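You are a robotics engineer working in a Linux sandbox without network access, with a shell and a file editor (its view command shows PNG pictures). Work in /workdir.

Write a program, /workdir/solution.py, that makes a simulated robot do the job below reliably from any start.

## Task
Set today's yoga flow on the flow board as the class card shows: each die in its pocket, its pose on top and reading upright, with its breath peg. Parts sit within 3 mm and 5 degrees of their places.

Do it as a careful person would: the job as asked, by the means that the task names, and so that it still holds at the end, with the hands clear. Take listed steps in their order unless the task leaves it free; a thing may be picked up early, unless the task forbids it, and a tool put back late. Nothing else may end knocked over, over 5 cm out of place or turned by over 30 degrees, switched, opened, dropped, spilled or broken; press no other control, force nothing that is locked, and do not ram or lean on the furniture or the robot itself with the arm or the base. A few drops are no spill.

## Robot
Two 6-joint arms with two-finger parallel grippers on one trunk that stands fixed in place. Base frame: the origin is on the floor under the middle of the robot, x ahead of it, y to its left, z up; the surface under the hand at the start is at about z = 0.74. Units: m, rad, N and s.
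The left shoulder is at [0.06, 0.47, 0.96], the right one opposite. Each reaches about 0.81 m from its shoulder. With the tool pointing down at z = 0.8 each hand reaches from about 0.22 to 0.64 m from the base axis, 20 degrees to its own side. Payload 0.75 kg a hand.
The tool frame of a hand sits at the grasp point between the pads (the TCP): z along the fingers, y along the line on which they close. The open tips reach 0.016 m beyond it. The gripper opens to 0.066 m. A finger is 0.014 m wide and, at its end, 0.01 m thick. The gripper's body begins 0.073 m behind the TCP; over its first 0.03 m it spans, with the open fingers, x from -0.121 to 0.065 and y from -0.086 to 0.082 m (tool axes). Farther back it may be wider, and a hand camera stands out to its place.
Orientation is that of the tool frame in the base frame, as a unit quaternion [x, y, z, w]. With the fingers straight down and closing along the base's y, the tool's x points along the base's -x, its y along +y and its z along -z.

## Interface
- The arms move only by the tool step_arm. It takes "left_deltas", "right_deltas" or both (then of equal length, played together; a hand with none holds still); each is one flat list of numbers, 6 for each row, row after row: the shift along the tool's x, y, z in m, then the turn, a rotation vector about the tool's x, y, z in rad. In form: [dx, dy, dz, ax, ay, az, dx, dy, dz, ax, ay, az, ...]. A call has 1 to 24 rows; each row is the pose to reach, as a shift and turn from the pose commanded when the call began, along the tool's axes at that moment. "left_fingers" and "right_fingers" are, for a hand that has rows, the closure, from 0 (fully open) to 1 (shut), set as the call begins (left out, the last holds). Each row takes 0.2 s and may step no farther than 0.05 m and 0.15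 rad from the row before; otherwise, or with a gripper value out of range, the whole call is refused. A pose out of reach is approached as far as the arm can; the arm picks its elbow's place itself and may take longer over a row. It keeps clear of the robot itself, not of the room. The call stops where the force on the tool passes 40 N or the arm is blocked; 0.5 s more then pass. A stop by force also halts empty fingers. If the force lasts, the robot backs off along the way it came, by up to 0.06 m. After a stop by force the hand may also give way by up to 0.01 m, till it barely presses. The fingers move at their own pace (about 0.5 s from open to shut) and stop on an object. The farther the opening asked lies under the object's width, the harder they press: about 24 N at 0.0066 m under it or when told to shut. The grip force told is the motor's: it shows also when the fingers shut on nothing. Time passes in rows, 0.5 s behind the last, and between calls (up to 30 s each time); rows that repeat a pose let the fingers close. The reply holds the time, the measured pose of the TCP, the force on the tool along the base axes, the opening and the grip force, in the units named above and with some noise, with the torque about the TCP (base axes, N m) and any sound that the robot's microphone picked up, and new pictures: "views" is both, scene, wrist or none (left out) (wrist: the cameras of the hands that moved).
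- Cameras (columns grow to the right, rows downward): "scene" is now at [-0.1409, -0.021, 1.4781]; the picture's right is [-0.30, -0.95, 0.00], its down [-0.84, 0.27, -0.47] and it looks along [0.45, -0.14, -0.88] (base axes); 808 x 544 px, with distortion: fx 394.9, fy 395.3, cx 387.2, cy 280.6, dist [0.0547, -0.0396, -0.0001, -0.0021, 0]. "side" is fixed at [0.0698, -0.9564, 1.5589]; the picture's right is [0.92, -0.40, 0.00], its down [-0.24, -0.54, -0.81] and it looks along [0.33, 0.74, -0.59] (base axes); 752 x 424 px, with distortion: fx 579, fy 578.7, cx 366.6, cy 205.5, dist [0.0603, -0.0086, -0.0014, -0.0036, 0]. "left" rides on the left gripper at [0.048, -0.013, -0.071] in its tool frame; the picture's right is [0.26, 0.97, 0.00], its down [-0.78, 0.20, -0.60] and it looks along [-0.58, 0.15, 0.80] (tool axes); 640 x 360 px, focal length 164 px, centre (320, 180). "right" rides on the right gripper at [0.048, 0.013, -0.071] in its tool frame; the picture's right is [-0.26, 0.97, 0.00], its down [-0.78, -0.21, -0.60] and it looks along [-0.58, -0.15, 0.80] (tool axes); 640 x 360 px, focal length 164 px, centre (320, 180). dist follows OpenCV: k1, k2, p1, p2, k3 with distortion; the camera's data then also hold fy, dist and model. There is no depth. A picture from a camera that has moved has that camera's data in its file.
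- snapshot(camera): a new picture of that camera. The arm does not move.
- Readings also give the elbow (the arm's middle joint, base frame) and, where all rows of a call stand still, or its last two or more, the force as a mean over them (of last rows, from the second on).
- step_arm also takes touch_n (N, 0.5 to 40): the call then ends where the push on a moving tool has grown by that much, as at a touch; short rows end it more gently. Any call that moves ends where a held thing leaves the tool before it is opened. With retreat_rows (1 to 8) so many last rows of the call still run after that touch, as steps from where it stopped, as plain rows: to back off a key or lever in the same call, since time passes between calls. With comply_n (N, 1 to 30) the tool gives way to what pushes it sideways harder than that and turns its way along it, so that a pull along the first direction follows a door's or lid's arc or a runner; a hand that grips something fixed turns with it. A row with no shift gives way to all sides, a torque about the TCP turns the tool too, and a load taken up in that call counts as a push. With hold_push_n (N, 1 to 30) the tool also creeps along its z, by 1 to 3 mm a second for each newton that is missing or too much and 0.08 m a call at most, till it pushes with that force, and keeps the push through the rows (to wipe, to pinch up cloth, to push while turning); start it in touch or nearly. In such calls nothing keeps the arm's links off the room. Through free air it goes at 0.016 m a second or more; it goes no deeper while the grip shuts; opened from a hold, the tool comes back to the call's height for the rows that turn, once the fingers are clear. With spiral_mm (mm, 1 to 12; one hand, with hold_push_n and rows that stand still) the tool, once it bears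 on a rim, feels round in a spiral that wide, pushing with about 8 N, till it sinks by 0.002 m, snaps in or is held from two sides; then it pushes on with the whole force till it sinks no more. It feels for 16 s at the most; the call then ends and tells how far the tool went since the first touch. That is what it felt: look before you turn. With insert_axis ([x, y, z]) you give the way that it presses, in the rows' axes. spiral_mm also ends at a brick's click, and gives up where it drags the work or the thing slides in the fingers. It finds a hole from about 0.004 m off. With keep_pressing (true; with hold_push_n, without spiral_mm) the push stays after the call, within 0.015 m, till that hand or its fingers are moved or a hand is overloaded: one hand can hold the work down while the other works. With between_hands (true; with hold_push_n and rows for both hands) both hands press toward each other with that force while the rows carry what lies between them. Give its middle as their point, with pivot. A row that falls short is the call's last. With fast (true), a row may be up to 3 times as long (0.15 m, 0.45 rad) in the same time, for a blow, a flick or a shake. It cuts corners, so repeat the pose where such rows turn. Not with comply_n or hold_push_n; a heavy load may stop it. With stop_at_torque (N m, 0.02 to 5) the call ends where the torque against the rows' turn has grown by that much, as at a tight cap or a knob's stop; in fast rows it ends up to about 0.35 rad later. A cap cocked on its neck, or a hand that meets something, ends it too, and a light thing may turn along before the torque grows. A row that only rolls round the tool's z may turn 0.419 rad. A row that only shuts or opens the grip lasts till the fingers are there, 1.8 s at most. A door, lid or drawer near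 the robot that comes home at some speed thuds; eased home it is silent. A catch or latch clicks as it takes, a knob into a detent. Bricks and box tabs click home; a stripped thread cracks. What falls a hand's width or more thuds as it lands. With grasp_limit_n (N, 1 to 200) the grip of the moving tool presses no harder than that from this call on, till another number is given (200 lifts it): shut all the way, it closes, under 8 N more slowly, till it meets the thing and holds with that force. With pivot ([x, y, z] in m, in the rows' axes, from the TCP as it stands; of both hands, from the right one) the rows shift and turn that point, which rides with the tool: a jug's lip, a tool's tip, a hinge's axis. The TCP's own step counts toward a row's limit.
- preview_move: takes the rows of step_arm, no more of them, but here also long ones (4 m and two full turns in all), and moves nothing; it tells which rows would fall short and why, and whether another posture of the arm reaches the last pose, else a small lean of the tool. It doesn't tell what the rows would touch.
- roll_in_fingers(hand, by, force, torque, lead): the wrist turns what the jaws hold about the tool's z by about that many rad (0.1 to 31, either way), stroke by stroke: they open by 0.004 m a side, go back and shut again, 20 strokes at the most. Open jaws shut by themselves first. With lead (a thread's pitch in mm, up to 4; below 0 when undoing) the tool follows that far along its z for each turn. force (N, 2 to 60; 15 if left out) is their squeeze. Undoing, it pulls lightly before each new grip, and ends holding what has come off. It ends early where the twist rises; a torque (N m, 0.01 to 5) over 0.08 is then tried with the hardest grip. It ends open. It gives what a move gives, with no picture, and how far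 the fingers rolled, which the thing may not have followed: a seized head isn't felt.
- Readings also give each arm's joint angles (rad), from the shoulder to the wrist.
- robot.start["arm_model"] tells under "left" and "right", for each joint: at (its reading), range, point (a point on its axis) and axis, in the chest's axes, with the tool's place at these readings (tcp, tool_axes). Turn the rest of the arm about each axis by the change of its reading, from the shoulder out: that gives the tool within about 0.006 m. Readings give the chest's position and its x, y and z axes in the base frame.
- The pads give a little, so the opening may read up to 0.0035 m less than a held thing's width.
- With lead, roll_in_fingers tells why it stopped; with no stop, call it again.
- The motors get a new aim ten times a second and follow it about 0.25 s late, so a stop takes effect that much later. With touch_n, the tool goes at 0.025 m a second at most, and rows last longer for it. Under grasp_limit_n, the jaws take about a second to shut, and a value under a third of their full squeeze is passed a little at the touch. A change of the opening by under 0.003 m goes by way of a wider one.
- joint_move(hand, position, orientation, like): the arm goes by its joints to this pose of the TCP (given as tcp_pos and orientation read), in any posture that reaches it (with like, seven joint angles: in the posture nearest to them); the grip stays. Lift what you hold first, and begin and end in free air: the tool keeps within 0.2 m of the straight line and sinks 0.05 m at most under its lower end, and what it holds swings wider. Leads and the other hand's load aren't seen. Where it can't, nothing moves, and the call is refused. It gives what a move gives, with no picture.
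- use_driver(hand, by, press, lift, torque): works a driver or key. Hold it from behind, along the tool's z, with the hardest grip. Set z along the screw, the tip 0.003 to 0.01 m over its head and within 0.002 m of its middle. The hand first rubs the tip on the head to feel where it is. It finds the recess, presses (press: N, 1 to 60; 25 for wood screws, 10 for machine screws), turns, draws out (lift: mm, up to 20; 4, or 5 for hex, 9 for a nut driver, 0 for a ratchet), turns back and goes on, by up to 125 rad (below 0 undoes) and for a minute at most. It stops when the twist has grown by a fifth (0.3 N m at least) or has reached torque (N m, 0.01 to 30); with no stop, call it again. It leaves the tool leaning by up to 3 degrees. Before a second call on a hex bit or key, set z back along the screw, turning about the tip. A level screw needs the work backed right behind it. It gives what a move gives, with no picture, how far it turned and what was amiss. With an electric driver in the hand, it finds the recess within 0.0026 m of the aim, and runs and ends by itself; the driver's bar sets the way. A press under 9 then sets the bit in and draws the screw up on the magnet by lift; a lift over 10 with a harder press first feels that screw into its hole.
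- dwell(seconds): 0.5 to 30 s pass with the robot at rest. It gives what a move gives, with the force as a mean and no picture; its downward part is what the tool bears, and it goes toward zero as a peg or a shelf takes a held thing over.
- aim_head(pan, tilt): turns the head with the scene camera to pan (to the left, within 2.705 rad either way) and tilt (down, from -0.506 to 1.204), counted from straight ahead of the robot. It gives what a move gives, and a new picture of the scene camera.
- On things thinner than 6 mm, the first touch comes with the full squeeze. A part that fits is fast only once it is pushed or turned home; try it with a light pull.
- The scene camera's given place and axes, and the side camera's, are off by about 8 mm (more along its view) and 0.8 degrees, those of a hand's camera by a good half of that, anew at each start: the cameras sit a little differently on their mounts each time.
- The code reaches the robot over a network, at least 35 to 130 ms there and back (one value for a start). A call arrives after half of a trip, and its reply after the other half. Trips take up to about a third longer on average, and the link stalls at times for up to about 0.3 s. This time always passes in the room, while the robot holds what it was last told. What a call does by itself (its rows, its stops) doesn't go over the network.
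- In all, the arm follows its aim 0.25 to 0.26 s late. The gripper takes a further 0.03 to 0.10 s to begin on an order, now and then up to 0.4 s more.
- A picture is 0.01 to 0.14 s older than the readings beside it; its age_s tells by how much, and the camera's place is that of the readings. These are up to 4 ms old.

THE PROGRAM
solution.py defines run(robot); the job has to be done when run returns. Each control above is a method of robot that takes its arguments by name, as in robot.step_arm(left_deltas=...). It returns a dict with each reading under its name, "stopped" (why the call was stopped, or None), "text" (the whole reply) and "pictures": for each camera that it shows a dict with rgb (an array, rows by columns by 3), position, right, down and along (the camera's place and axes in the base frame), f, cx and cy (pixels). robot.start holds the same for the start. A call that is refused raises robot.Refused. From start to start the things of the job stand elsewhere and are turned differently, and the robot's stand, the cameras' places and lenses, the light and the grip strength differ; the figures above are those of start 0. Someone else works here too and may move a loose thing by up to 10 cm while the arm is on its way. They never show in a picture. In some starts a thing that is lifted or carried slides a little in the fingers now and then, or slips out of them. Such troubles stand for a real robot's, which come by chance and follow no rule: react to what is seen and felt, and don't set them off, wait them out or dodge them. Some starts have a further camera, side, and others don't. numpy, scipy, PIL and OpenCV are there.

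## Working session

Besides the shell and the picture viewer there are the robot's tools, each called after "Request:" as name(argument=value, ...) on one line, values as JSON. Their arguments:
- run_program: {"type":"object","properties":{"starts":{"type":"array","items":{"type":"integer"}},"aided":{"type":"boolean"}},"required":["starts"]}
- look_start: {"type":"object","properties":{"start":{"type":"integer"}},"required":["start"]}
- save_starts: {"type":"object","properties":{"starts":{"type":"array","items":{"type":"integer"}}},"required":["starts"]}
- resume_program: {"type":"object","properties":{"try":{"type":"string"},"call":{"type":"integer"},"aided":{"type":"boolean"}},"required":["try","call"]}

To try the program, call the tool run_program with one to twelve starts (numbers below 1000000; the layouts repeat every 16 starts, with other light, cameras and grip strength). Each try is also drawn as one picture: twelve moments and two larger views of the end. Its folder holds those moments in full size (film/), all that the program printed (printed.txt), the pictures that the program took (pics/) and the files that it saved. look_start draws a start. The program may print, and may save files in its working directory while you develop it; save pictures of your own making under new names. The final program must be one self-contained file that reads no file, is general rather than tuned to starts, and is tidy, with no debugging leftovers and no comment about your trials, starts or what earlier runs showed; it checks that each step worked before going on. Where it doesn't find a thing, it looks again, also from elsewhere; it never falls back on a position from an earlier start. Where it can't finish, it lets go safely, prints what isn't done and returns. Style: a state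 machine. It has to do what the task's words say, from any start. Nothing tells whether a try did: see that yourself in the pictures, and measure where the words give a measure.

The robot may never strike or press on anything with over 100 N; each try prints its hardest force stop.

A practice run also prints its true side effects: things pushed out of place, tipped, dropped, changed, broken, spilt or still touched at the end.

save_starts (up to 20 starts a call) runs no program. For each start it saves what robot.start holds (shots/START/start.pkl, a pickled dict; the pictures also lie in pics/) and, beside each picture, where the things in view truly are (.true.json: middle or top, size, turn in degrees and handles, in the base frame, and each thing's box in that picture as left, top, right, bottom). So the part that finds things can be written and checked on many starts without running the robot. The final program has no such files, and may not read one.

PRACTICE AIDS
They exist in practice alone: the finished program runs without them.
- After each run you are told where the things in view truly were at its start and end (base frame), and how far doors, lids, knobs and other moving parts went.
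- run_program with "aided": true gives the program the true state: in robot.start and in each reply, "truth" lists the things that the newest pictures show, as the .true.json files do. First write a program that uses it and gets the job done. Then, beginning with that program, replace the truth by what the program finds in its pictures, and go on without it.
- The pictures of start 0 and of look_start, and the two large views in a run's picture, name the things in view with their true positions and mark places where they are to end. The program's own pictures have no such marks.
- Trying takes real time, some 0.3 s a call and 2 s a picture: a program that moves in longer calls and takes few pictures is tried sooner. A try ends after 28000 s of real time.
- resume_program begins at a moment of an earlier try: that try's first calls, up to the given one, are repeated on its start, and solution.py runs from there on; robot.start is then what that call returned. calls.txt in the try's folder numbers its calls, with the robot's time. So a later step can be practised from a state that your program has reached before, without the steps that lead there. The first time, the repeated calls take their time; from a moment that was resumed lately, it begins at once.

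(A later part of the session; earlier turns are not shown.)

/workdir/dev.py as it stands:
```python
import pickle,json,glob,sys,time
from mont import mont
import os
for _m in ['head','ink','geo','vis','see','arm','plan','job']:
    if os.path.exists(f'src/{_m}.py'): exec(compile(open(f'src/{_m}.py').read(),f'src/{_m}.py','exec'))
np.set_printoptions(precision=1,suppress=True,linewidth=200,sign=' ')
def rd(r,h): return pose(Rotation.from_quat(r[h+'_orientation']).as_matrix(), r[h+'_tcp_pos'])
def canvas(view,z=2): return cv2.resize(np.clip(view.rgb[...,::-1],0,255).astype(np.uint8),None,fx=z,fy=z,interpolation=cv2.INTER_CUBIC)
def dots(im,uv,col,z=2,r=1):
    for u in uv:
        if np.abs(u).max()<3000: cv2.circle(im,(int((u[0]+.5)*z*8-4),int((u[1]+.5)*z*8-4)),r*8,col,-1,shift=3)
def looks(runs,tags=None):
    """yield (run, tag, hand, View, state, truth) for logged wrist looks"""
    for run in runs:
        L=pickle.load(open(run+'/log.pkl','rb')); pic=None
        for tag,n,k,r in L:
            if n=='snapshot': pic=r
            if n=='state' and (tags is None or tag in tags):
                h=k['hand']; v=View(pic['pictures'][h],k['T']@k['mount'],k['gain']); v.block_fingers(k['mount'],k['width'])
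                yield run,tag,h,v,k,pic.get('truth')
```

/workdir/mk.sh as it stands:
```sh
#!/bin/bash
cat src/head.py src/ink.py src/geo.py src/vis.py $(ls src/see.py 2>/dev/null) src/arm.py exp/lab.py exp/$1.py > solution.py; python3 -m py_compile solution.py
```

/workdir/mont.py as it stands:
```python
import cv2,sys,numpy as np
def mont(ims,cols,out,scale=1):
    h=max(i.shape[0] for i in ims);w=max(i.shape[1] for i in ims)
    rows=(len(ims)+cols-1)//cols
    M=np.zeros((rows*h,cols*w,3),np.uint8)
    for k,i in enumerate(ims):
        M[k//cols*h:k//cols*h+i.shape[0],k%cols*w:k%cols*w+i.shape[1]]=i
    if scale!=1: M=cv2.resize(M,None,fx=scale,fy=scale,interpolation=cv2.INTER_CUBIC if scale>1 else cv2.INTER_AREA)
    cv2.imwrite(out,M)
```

View /workdir/v/a.png

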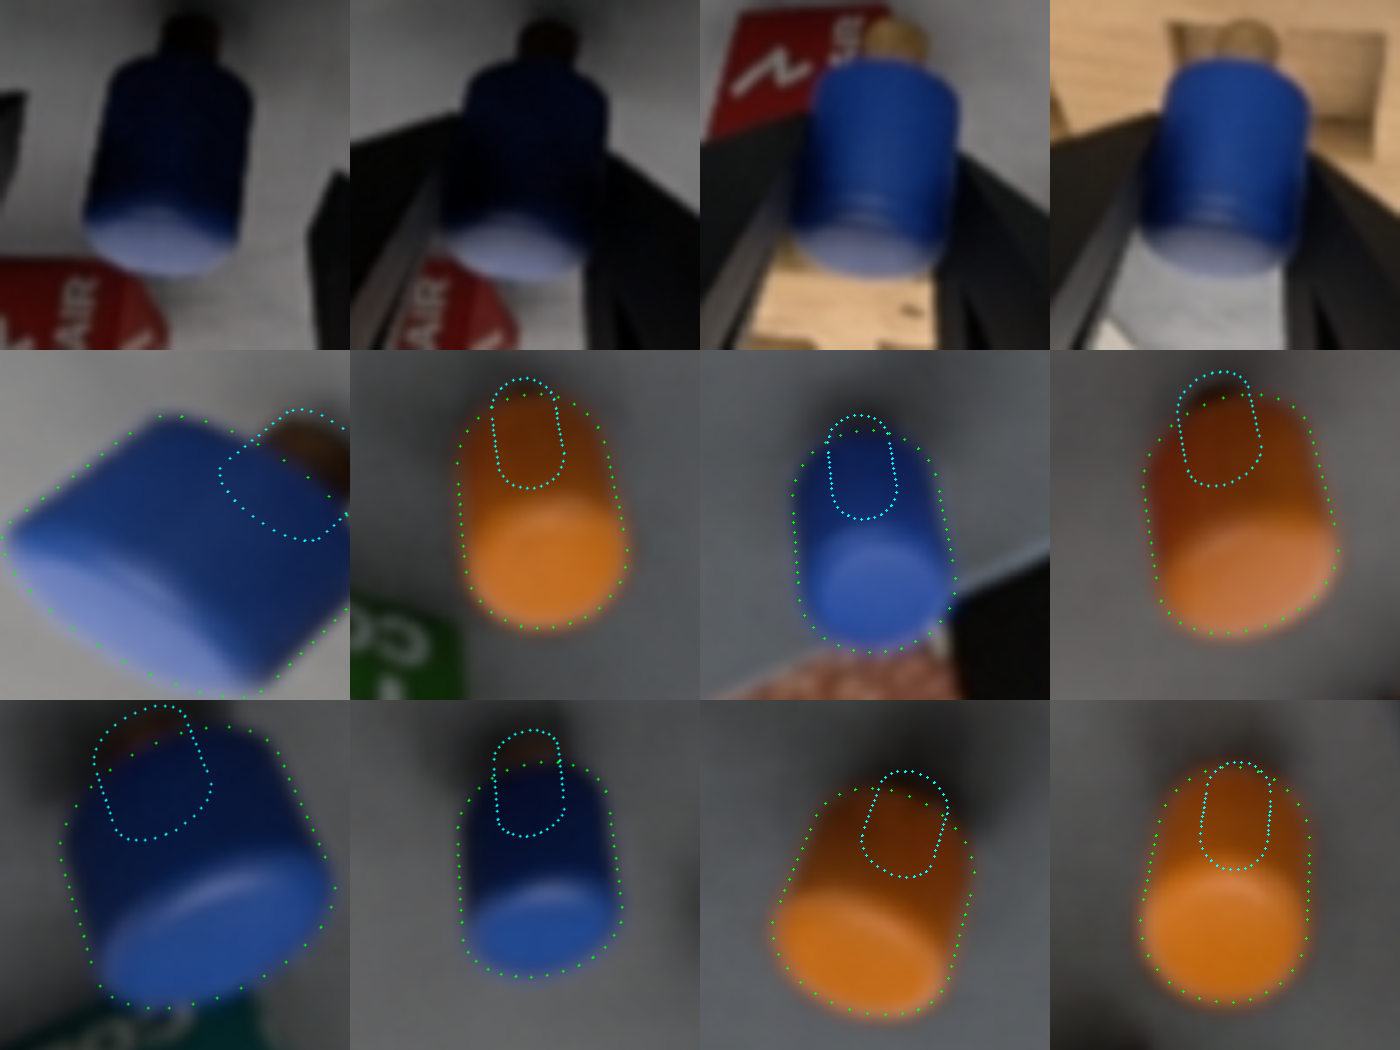

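```bash
cd /workdir; ls; wc -l src/*.py exp/*.py dev.py mk.sh
```

```text
__pycache__
dev.py
exp
mk.sh
mont.py
pics
runs
shots
solution.py
src
start0
t1.py
t10.py
t11.py
t12.py
t13.py
t14.py
t15.py
t16.py
t17.py
t18.py
t19.py
t2.py
t20.py
t21.py
t22.py
t23.py
t3.py
t4.py
t5.py
t6.py
t7.py
t8.py
t9.py
v
  129 src/arm.py
   99 src/geo.py
   35 src/head.py
   29 src/ink.py
   45 src/kin.py
  239 src/see.py
  285 src/vis.py
   16 src/vis0.py
   31 exp/base.py
   21 exp/e1.py
   35 exp/e2.py
   43 exp/e3.py
   19 exp/e4.py
   10 exp/e5.py
   17 exp/e6.py
   60 exp/lab.py
   20 dev.py
    2 mk.sh
 1135 total
```

```bash
cd /workdir; cat src/head.py src/geo.py src/vis.py
```

```text
import base64
import zlib

import cv2
import numpy as np
from scipy.spatial.transform import Rotation

UP = np.array([0.0, 0.0, 1.0])
TABLE = 0.74
GREY = 100.0
SLOTS = 6
BOARD_HALF = np.array([0.215, 0.065, 0.013])
BOARD_ROUND = 0.002
BOARD_TOP = TABLE + 0.026
PITCH, POCKET_V, POCKET_HALF, HOLE_V, HOLE_RADIUS = 0.068, 0.016, 0.0205, -0.040, 0.0048
COLOURS = {"wood": (33, 12, 0.17, 0.3), "red": (357, 11, 0.4, 0.6), "orange": (23, 9, 0.6, 0.72), "yellow": (50, 9, 0.55, 0.7),
           "green": (108, 28, 0.3, 0.45), "teal": (183, 17, 0.35, 0.55), "blue": (220, 14, 0.45, 0.62), "purple": (274, 22, 0.28, 0.42)}
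TIP = np.array([0.004, 0, 0.0164])
FINGER_OUTLINE = [((9.3, 0, 16.4), (-1.1, 0, 16.4), 4, 0.25, 0.75), ((-1.1, 0, 16.4), (-22.3, 6, -40), 14, 0.08, 0.9),
                  ((15.7, 18.4, -20), (9.3, 0, 16.4), 12, 0.1, 0.92)]
FINGER_PIECES = [
    [(9.3, 0, 16.4), (-1.1, 0, 16.4), (-22.3, 6, -40), (18.8, 5.7, -36), (15.7, 18.4, -20), (-14, 18.4, -20), (19, 24, -34), (-22, 26, -42)],
    [(x, y, z) for x, z in ((18.8, -36), (24, -44), (25.5, -49), (24, -54), (19, -57.5), (-19, -57.5), (-25, -52), (-25, -45)) for y in (6.5, 27)],
    [(x, y, z) for x in (-19, 19) for y in (7.7, 27) for z in (-57, -72)]]
FULL_OPENING = 0.066
SAG = np.array([[0, 0, 0], [15.7, 10.8, 2.6], [0, 9.5, 2.9], [0, 0, 8], [0, 0, 6], [0, 0, 0]]) * 1e-3
PLAY, PLAY_BY_LOAD = np.array([4.4, 3.0, 5.5, 2.0, 1.0, 3.5]) * 1e-3, np.array([0, 0.5, 0, 0, 0, 0])
OFFSET_SPREAD = np.array([0.02, 0.02, 0.02, 0.04, 0.04, 0.04] + [0.008] * 3 + [0.004] * 3 + [0.02] * 3)
SCATTER = np.array([0.0006] * 3 + [0.003] * 3)
DIE_HALF, DIE_ROUND, POCKET_DEPTH = 0.02, 0.002, 0.010
HEAD_RADIUS, HEAD_HALF, HEAD_ROUND, STEM_RADIUS, STEM_END = 0.009, 0.010, 0.0015, 0.004, -0.021
DICE = {"green": ("COW", "STAFF", "TREE"), "purple": ("CAT", "STAR", "BOAT"), "red": ("DOG", "WHEEL", "CHAIR"),
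        "yellow": ("PLANK", "TREE", "STAR"), "teal": ("COBRA", "BOAT", "WHEEL"), "black": ("CHILD", "CHAIR", "STAFF")}
BREATHS = ("blue", "orange")
WORK_AREA = np.array([[0.17, -0.37], [0.74, 0.58]])


# ---------------------------------------------------------------- geometry

def rx(a):
    c, s = np.cos(a), np.sin(a)
    return np.array([[1.0, 0, 0], [0, c, -s], [0, s, c]])


def ry(a):
    c, s = np.cos(a), np.sin(a)
    return np.array([[c, 0, s], [0, 1.0, 0], [-s, 0, c]])


def rz(a):
    c, s = np.cos(a), np.sin(a)
    return np.array([[c, -s, 0], [s, c, 0], [0, 0, 1.0]])


def rot(v):
    return cv2.Rodrigues(np.array(v, float))[0]


def rotvec(R):
    return Rotation.from_matrix(R).as_rotvec()


def pose(R=np.eye(3), p=(0, 0, 0)):
    T = np.eye(4)
    T[:3, :3], T[:3, 3] = R, p
    return T


def inv(T):
    return pose(T[:3, :3].T, -T[:3, :3].T @ T[:3, 3])


def apply(T, X):
    return X @ T[:3, :3].T + T[:3, 3]


def twist(x):
    return pose(rot(x[3:]), x[:3])


def untwist(T):
    return np.r_[T[:3, 3], rotvec(T[:3, :3])]


def unit(v):
    return v / (np.linalg.norm(v, axis=-1, keepdims=True) + 1e-12)


def grid(*axes):
    return np.stack(np.meshgrid(*axes, indexing="ij"), -1).reshape(-1, len(axes))


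def heading(v):
    return np.arctan2(v[1], v[0])


def wrap(angle, period=2 * np.pi):
    return (angle + period / 2) % period - period / 2


def tool(p, yaw=0.0, tilt=0.0):
    """Tool pose with the fingers down, leaning out toward `yaw` by `tilt` (the camera's side goes down)."""
    return pose(rz(yaw) @ ry(np.pi - tilt), p)


# ---------------------------------------------------------------- arm kinematics

SIDE = {"left": -1.0, "right": 1.0}
SHOULDER = {"left": np.array([0.06, 0.47, 0.96]), "right": np.array([0.06, -0.47, 0.96])}
UPPER, BEND, FORE, HAND = 0.30585, 0.19595, 0.300, 0.1997
Q_LOW = np.array([-3.054, -1.815, 0.035, -3.054, -1.833, -3.054])
Q_HIGH = np.array([3.054, 1.222, 3.107, 3.054, 2.199, 3.054])


def fk(hand, q):
    s = SIDE[hand]
    A = rz(s * q[0])
    F = A @ ry(q[1] + q[2])
    R = F @ rz(s * q[3]) @ ry(q[4]) @ rz(s * q[5])
    return pose(R, SHOULDER[hand] + UPPER * (A @ ry(q[1] + BEND))[:, 2] + FORE * F[:, 2] + HAND * R[:, 2])


def ik(hand, T):
    """Joint angles with the elbow up and the wrist bent down, or None out of reach."""
    s = SIDE[hand]
    w = T[:3, 3] - HAND * T[:3, 2] - SHOULDER[hand]
    cosine = (w @ w - UPPER ** 2 - FORE ** 2) / (2 * UPPER * FORE)
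    if abs(cosine) >= 1:
        return None
    elbow = np.arccos(cosine)
    lean = np.arctan2(np.hypot(w[0], w[1]), w[2]) - np.arctan2(FORE * np.sin(elbow), UPPER + FORE * cosine)
    M = (rz(heading(w)) @ ry(lean + elbow)).T @ T[:3, :3]
    return np.array([s * heading(w), lean - BEND, elbow + BEND, s * np.arctan2(M[1, 2], M[0, 2]),
                     np.arccos(np.clip(M[2, 2], -1, 1)), s * np.arctan2(M[2, 1], -M[2, 0])])


# ---------------------------------------------------------------- pictures and model fitting

def camera_mount(hand):
    """Nominal pose of a hand's camera in the tool frame."""
    s = SIDE[hand]
    axes = np.array([[-s * 0.2567, 0.9665, 0], [-0.7754, -s * 0.2060, -0.5970], [-0.5770, -s * 0.1533, 0.8022]]).T
    return pose(rot(rotvec(axes)), [0.048, s * 0.0128, -0.071])


def picture_pose(picture):
    axes = np.c_[picture["right"], picture["down"], picture["along"]]
    return pose(rot(rotvec(axes)), picture["position"])


def sample(image, uv):
    flat = np.clip(uv, -1e4, 1e4).reshape(-1, 1, 2).astype(np.float32)
    if not len(flat):
        return np.zeros(uv.shape[:-1] + image.shape[2:], np.float32)
    parts = [cv2.remap(image, part, None, cv2.INTER_LINEAR, borderMode=cv2.BORDER_REPLICATE)
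             for part in np.array_split(flat, len(flat) // 30000 + 1)]
    return np.concatenate(parts).reshape(uv.shape[:-1] + image.shape[2:])


def finger_points(shape, width, side):
    """Points given as (x, distance outward from the tip's face, z) in mm, placed on one finger."""
    return (np.asarray(shape) * 1e-3 + [0, width / 2, 0]) * [1, side, 1]


class View:
    """One picture as a pinhole camera at pose T; `blocked` marks what the fingers hide."""

    def __init__(self, picture, T, gain=1.0):
        rgb = np.ascontiguousarray(picture["rgb"])
        self.f = np.array([picture["f"], picture.get("fy", picture["f"])], float)
        self.c = np.array([picture["cx"], picture["cy"]], float)
        if picture.get("dist") is not None:
            K = np.array([[self.f[0], 0, self.c[0]], [0, self.f[1], self.c[1]], [0, 0, 1]])
            rgb = cv2.undistort(rgb, K, np.asarray(picture["dist"], float))
        self.rgb = cv2.GaussianBlur(rgb.astype(np.float32), (0, 0), 0.6) * np.float32(gain)
        self.T = T
        self.blocked = np.zeros(rgb.shape[:2], np.uint8)
        self.maps = {}

    def pixels(self, Y):
        return Y[..., :2] / np.maximum(Y[..., 2:], 1e-3) * self.f + self.c

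    def project(self, X):
        return self.pixels(apply(inv(self.T), X))

    def on_plane(self, uv, z):
        """Where the rays through these pixels meet the level plane at height z."""
        rays = np.concatenate([(uv - self.c) / self.f, np.ones(np.shape(uv)[:-1] + (1,))], -1) @ self.T[:3, :3].T
        return self.T[:3, 3] + rays * ((z - self.T[2, 3]) / np.minimum(rays[..., 2:], -1e-3))

    def draw(self, mask, Y):
        """Fills the outline of the convex body with corners Y (camera frame) into the mask."""
        Y = Y[Y[:, 2] > 0.004]
        if len(Y) > 2:
            hull = cv2.convexHull(np.clip(self.pixels(Y), -4000, 4000).astype(np.float32))
            cv2.fillConvexPoly(mask, np.round(hull * 4).astype(np.int32), 1, shift=2)
        return mask

    def block_fingers(self, mount, width):
        for side in (-1, 1):
            for piece in FINGER_PIECES:
                self.draw(self.blocked, apply(inv(mount), finger_points(piece, width, side)))
        self.blocked = cv2.dilate(self.blocked, np.ones((3, 3), np.uint8))

    def clear(self, uv, mask=None):
        """Which pixels lie in the picture and are not hidden."""
        mask = self.blocked if mask is None else mask
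        h, w = mask.shape
        u, v = np.round(np.clip(np.moveaxis(uv, -1, 0), -9, 9999)).astype(int)
        return (u > 0) & (u < w - 1) & (v > 0) & (v < h - 1) & (mask[np.clip(v, 0, h - 1), np.clip(u, 0, w - 1)] == 0)

    def colour(self, name):
        """How much each pixel looks like that material, from 0 to 1."""
        if name not in self.maps:
            if "hsv" not in self.maps:
                self.maps["hsv"] = cv2.cvtColor(cv2.GaussianBlur(self.rgb, (0, 0), 0.5), cv2.COLOR_RGB2HSV)
            self.maps[name] = likeness(self.maps["hsv"], name)
        return self.maps[name]


def ramp(x, low, high):
    return np.clip((x - low) / (high - low), 0, 1)


def likeness(hsv, name):
    hue, sat, value = hsv[..., 0], hsv[..., 1], hsv[..., 2]
    if name == "black":
        return ramp(value, 0.72 * GREY, 0.5 * GREY) * ramp(sat, 0.6, 0.45)
    centre, spread, pale, deep = COLOURS[name]
    off = np.abs((hue - centre + 180) % 360 - 180)
    return ramp(off, spread + 4, spread - 2) * ramp(sat, pale, deep) * ramp(value, 0.12 * GREY, 0.25 * GREY)


def image_normals(view, T, X, along, toward):
    """Pixels of edge points X and the picture's unit normals of the edges, on the side of `toward`."""
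    Y = apply(T, X)
    uv = view.pixels(Y)
    t = unit(view.pixels(Y + 1e-4 * along @ T[:3, :3].T) - uv)
    n = np.c_[-t[:, 1], t[:, 0]]
    n *= np.sign(((view.pixels(Y + 1e-4 * toward @ T[:3, :3].T) - uv) * n).sum(1))[:, None]
    return uv, n, Y[:, 2] > 0.012


def scan_lines(uv, n, reach):
    steps = np.arange(-reach - 2, reach + 2.01, 0.5)
    return steps, uv[:, None] + steps[None, :, None] * n[:, None]


def strongest(steps, strength, reach):
    """Sub-pixel place and height of the best peak of each scan line, near peaks preferred."""
    offsets = steps[1:-1]
    weighted = strength * (np.abs(offsets) <= reach + 0.01) * (1 - 0.3 * (offsets / reach) ** 2)
    i = np.clip(weighted.argmax(1), 1, len(offsets) - 2)
    rows = np.arange(len(i))
    a, b, c = strength[rows, i - 1], strength[rows, i], strength[rows, i + 1]
    shift = 0.25 * (a - c) / np.minimum(a - 2 * b + c, -1e-9)
    return offsets[i] + np.clip(shift, -0.5, 0.5), b * (np.abs(shift) < 0.5) * (weighted.max(1) > 0)


def bright_edges(view, T, X, along, bright, reach, mask, least=0.035):
    """Matches edge points to steps in brightness that rise toward `bright`."""
    uv, n, ahead = image_normals(view, T, X, along, bright)
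    steps, lines = scan_lines(uv, n, reach)
    seen = ahead & view.clear(uv, mask)
    level = sample(view.rgb, lines)[..., :2].mean(-1)
    free = view.clear(lines, mask)
    rise = (level[:, 2:] - level[:, :-2]) / (level.max(1, keepdims=True) + 10) * (free[:, 2:] & free[:, :-2])
    offset, height = strongest(steps, rise, reach)
    return X[seen], (uv + offset[:, None] * n)[seen], n[seen], ramp(height, least * 0.6, least * 2)[seen]


def colour_edges(view, T, X, along, outward, reach, mask, name):
    """Matches outline points to the places where the material `name` ends."""
    uv, n, ahead = image_normals(view, T, X, along, outward)
    steps, lines = scan_lines(uv, n, reach)
    seen = ahead & view.clear(uv, mask) & view.clear(uv + 1.5 * n, mask)
    rgb = sample(view.rgb, lines)
    member = view.colour(name)
    ends = sample(member, lines[:, 1:-1] - 1.75 * n[:, None]) - sample(member, lines[:, 1:-1] + 1.75 * n[:, None])
    change = rgb[:, 2:] - rgb[:, :-2]
    if name != "black":
        change = change - 0.7 * change.mean(-1, keepdims=True)
    free = view.clear(lines, mask)
    strength = np.linalg.norm(change, axis=-1) * ramp(ends, 0.1, 0.45) * (free[:, 2:] & free[:, :-2])
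    offset, height = strongest(steps, strength, reach)
    return X[seen], (uv + offset[:, None] * n)[seen], n[seen], ramp(height, 0.01 * GREY, 0.04 * GREY)[seen]


def joined(*matches):
    return [np.concatenate(part) for part in zip(*matches)]


def weighted(match, factor):
    return match[:3] + (match[3] * factor,)


def belief(shift, turn, axes=np.eye(3)):
    """Information matrix of a pose from its spreads (m, rad) along the given axes."""
    A = np.kron(np.eye(2), axes)
    return A @ np.diag(1 / np.r_[np.broadcast_to(shift, 3), np.broadcast_to(turn, 3)] ** 2) @ A.T


class Fit:
    """A model's pose in the camera frame, with how well the picture bore it out."""

    def __init__(self, T, support, count, information):
        self.T, self.support, self.count, self.information = T, support, count, information


def fit_pose(view, T, match, reaches, prior, pivot, expected=None):
    """Robust least squares on the matches; `prior` ties the pose to `expected`, turning about `pivot`."""
    expected = T if expected is None else expected
    centre = pose(p=pivot)
    fit = Fit(T, 0.0, 0, prior)
    for reach in reaches:
        X, uv, n, w = match(T, reach)
        if len(X) < 6:
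            return Fit(T, 0.0, 0, prior)
        scale = max(0.5, reach / 4)
        for _ in range(4):
            Y = apply(T, X)
            r = ((view.pixels(Y) - uv) * n).sum(1)
            g = n * view.f / Y[:, 2:]
            g = np.c_[g, -(g * Y[:, :2]).sum(1) / Y[:, 2]]
            J = np.c_[g, np.cross(Y - pivot, g)]
            weight = w / (1 + (r / scale) ** 2) ** 2 / (2 * scale) ** 2
            H = J.T @ (J * weight[:, None]) + prior
            e = untwist(inv(centre) @ T @ inv(expected) @ centre)
            T = centre @ twist(-np.linalg.solve(H, J.T @ (weight * r) + prior @ e)) @ inv(centre) @ T
        good = (np.abs(r) < 0.9) & (w > 0.02)
        fit = Fit(T, good.mean(), int(good.sum()), H)
    return fit


def fit_mount(view, hand, width):
    """Pose of the camera in the tool frame, from the outline of the finger tips."""
    X, along, outward = [], [], []
    for side in (-1, 1):
        for a, b, count, first, last in FINGER_OUTLINE:
            a, b = finger_points([a, b], width, side)
            X.append(a + (b - a) * np.linspace(first, last, count)[:, None])
            along.append(np.tile(unit(b - a), (count, 1)))
            outward.append(-side * np.cross(along[-1], X[-1] - camera_mount(hand)[:3, 3]))
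    X, along, outward = np.concatenate(X), np.concatenate(along), unit(np.concatenate(outward))
    T = inv(camera_mount(hand))
    _, n, _ = image_normals(view, T, X, along, outward)
    shifts = grid(*[np.linspace(-0.012, 0.012, 21)] * 3)
    uv = view.pixels(apply(T, X) + shifts[:, None])
    level = np.log(view.rgb.mean(2) + 12)
    score = np.clip(sample(level, uv + 2 * n) - sample(level, uv - 2 * n), -0.5, 0.7).mean(1)
    T = pose(p=shifts[score.argmax()]) @ T
    fit = fit_pose(view, T, lambda T, reach: bright_edges(view, T, X, along, outward, reach, view.blocked),
                   (3, 2, 2), belief(0.01, 0.002), apply(T, TIP))
    return inv(fit.T), fit.support


# ---------------------------------------------------------------- outlines of the things

def box_creases(half, spacing):
    """Points on a box's twelve edges, with the normals of the two faces that meet there."""
    rows = []
    for k in range(3):
        i, j = (k + 1) % 3, (k + 2) % 3
        count = max(2, int(2 * half[k] / spacing))
        for t in (np.arange(count) + 0.5) / count * 2 - 1:
            for si, sj in ((1, 1), (1, -1), (-1, 1), (-1, -1)):
                a, b = si * np.eye(3)[i], sj * np.eye(3)[j]
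                rows.append([(a + b + t * np.eye(3)[k]) * half, a, b])
    return np.moveaxis(np.array(rows), 1, 0)


def rounded_outline(creases, radius, eye):
    """The part of the creases, rounded with that radius, that forms the outline seen from `eye`."""
    X, a, b = creases
    along = np.cross(a, b)
    n = unit(np.cross(along, X - eye))
    n *= np.sign((n * (a + b)).sum(1))[:, None]
    keep = ((n * a).sum(1) >= 0) & ((n * b).sum(1) >= 0)
    return (X + radius * n)[keep], along[keep], n[keep]


def board_rims():
    """Points on the rims of the pockets and holes, with the direction away from the opening."""
    rows = []
    for slot in range(SLOTS):
        for angle in np.arange(4) * np.pi / 2:
            for t in np.linspace(-0.85, 0.85, 10):
                rows.append([pocket_point(slot) + rz(angle) @ [POCKET_HALF, t * POCKET_HALF, 0], rz(angle)[:, 0], [0] * 3])
        for angle in np.arange(16) * np.pi / 8:
            rows.append([hole_point(slot) + HOLE_RADIUS * rz(angle)[:, 0], rz(angle)[:, 0], [1] * 3])
    X, away, hole = np.moveaxis(np.array(rows, float), 1, 0)
    return X, away, hole[:, 0] > 0


def pocket_point(slot):
    return np.array([(slot - 2.5) * PITCH, POCKET_V, 0])


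def hole_point(slot):
    return np.array([(slot - 2.5) * PITCH, HOLE_V, 0])


BOARD_RIMS = board_rims()
BOARD_CREASES = box_creases(BOARD_HALF - BOARD_ROUND, 0.007)
BOARD_CREASES[0] -= [0, 0, BOARD_HALF[2]]


def board_matches(view, mask):
    """The board's frame lies in the middle of its top, x from slot 1 to 6 and y toward the numbers."""
    def match(T, reach):
        eye = inv(T)[:3, 3]
        X, away, hole = BOARD_RIMS
        overhung = ((eye - X) * away).sum(1) > 0.03 * eye[2]
        along = np.cross(away, UP)
        return joined(
            bright_edges(view, T, X[overhung], along[overhung], away[overhung], reach, mask),
            weighted(bright_edges(view, T, *(part[hole & ~overhung] for part in (X, along, away)), reach, mask), 0.4),
            weighted(colour_edges(view, T, *rounded_outline(BOARD_CREASES, BOARD_ROUND, eye), reach, mask, "wood"), 0.5))
    return match
```

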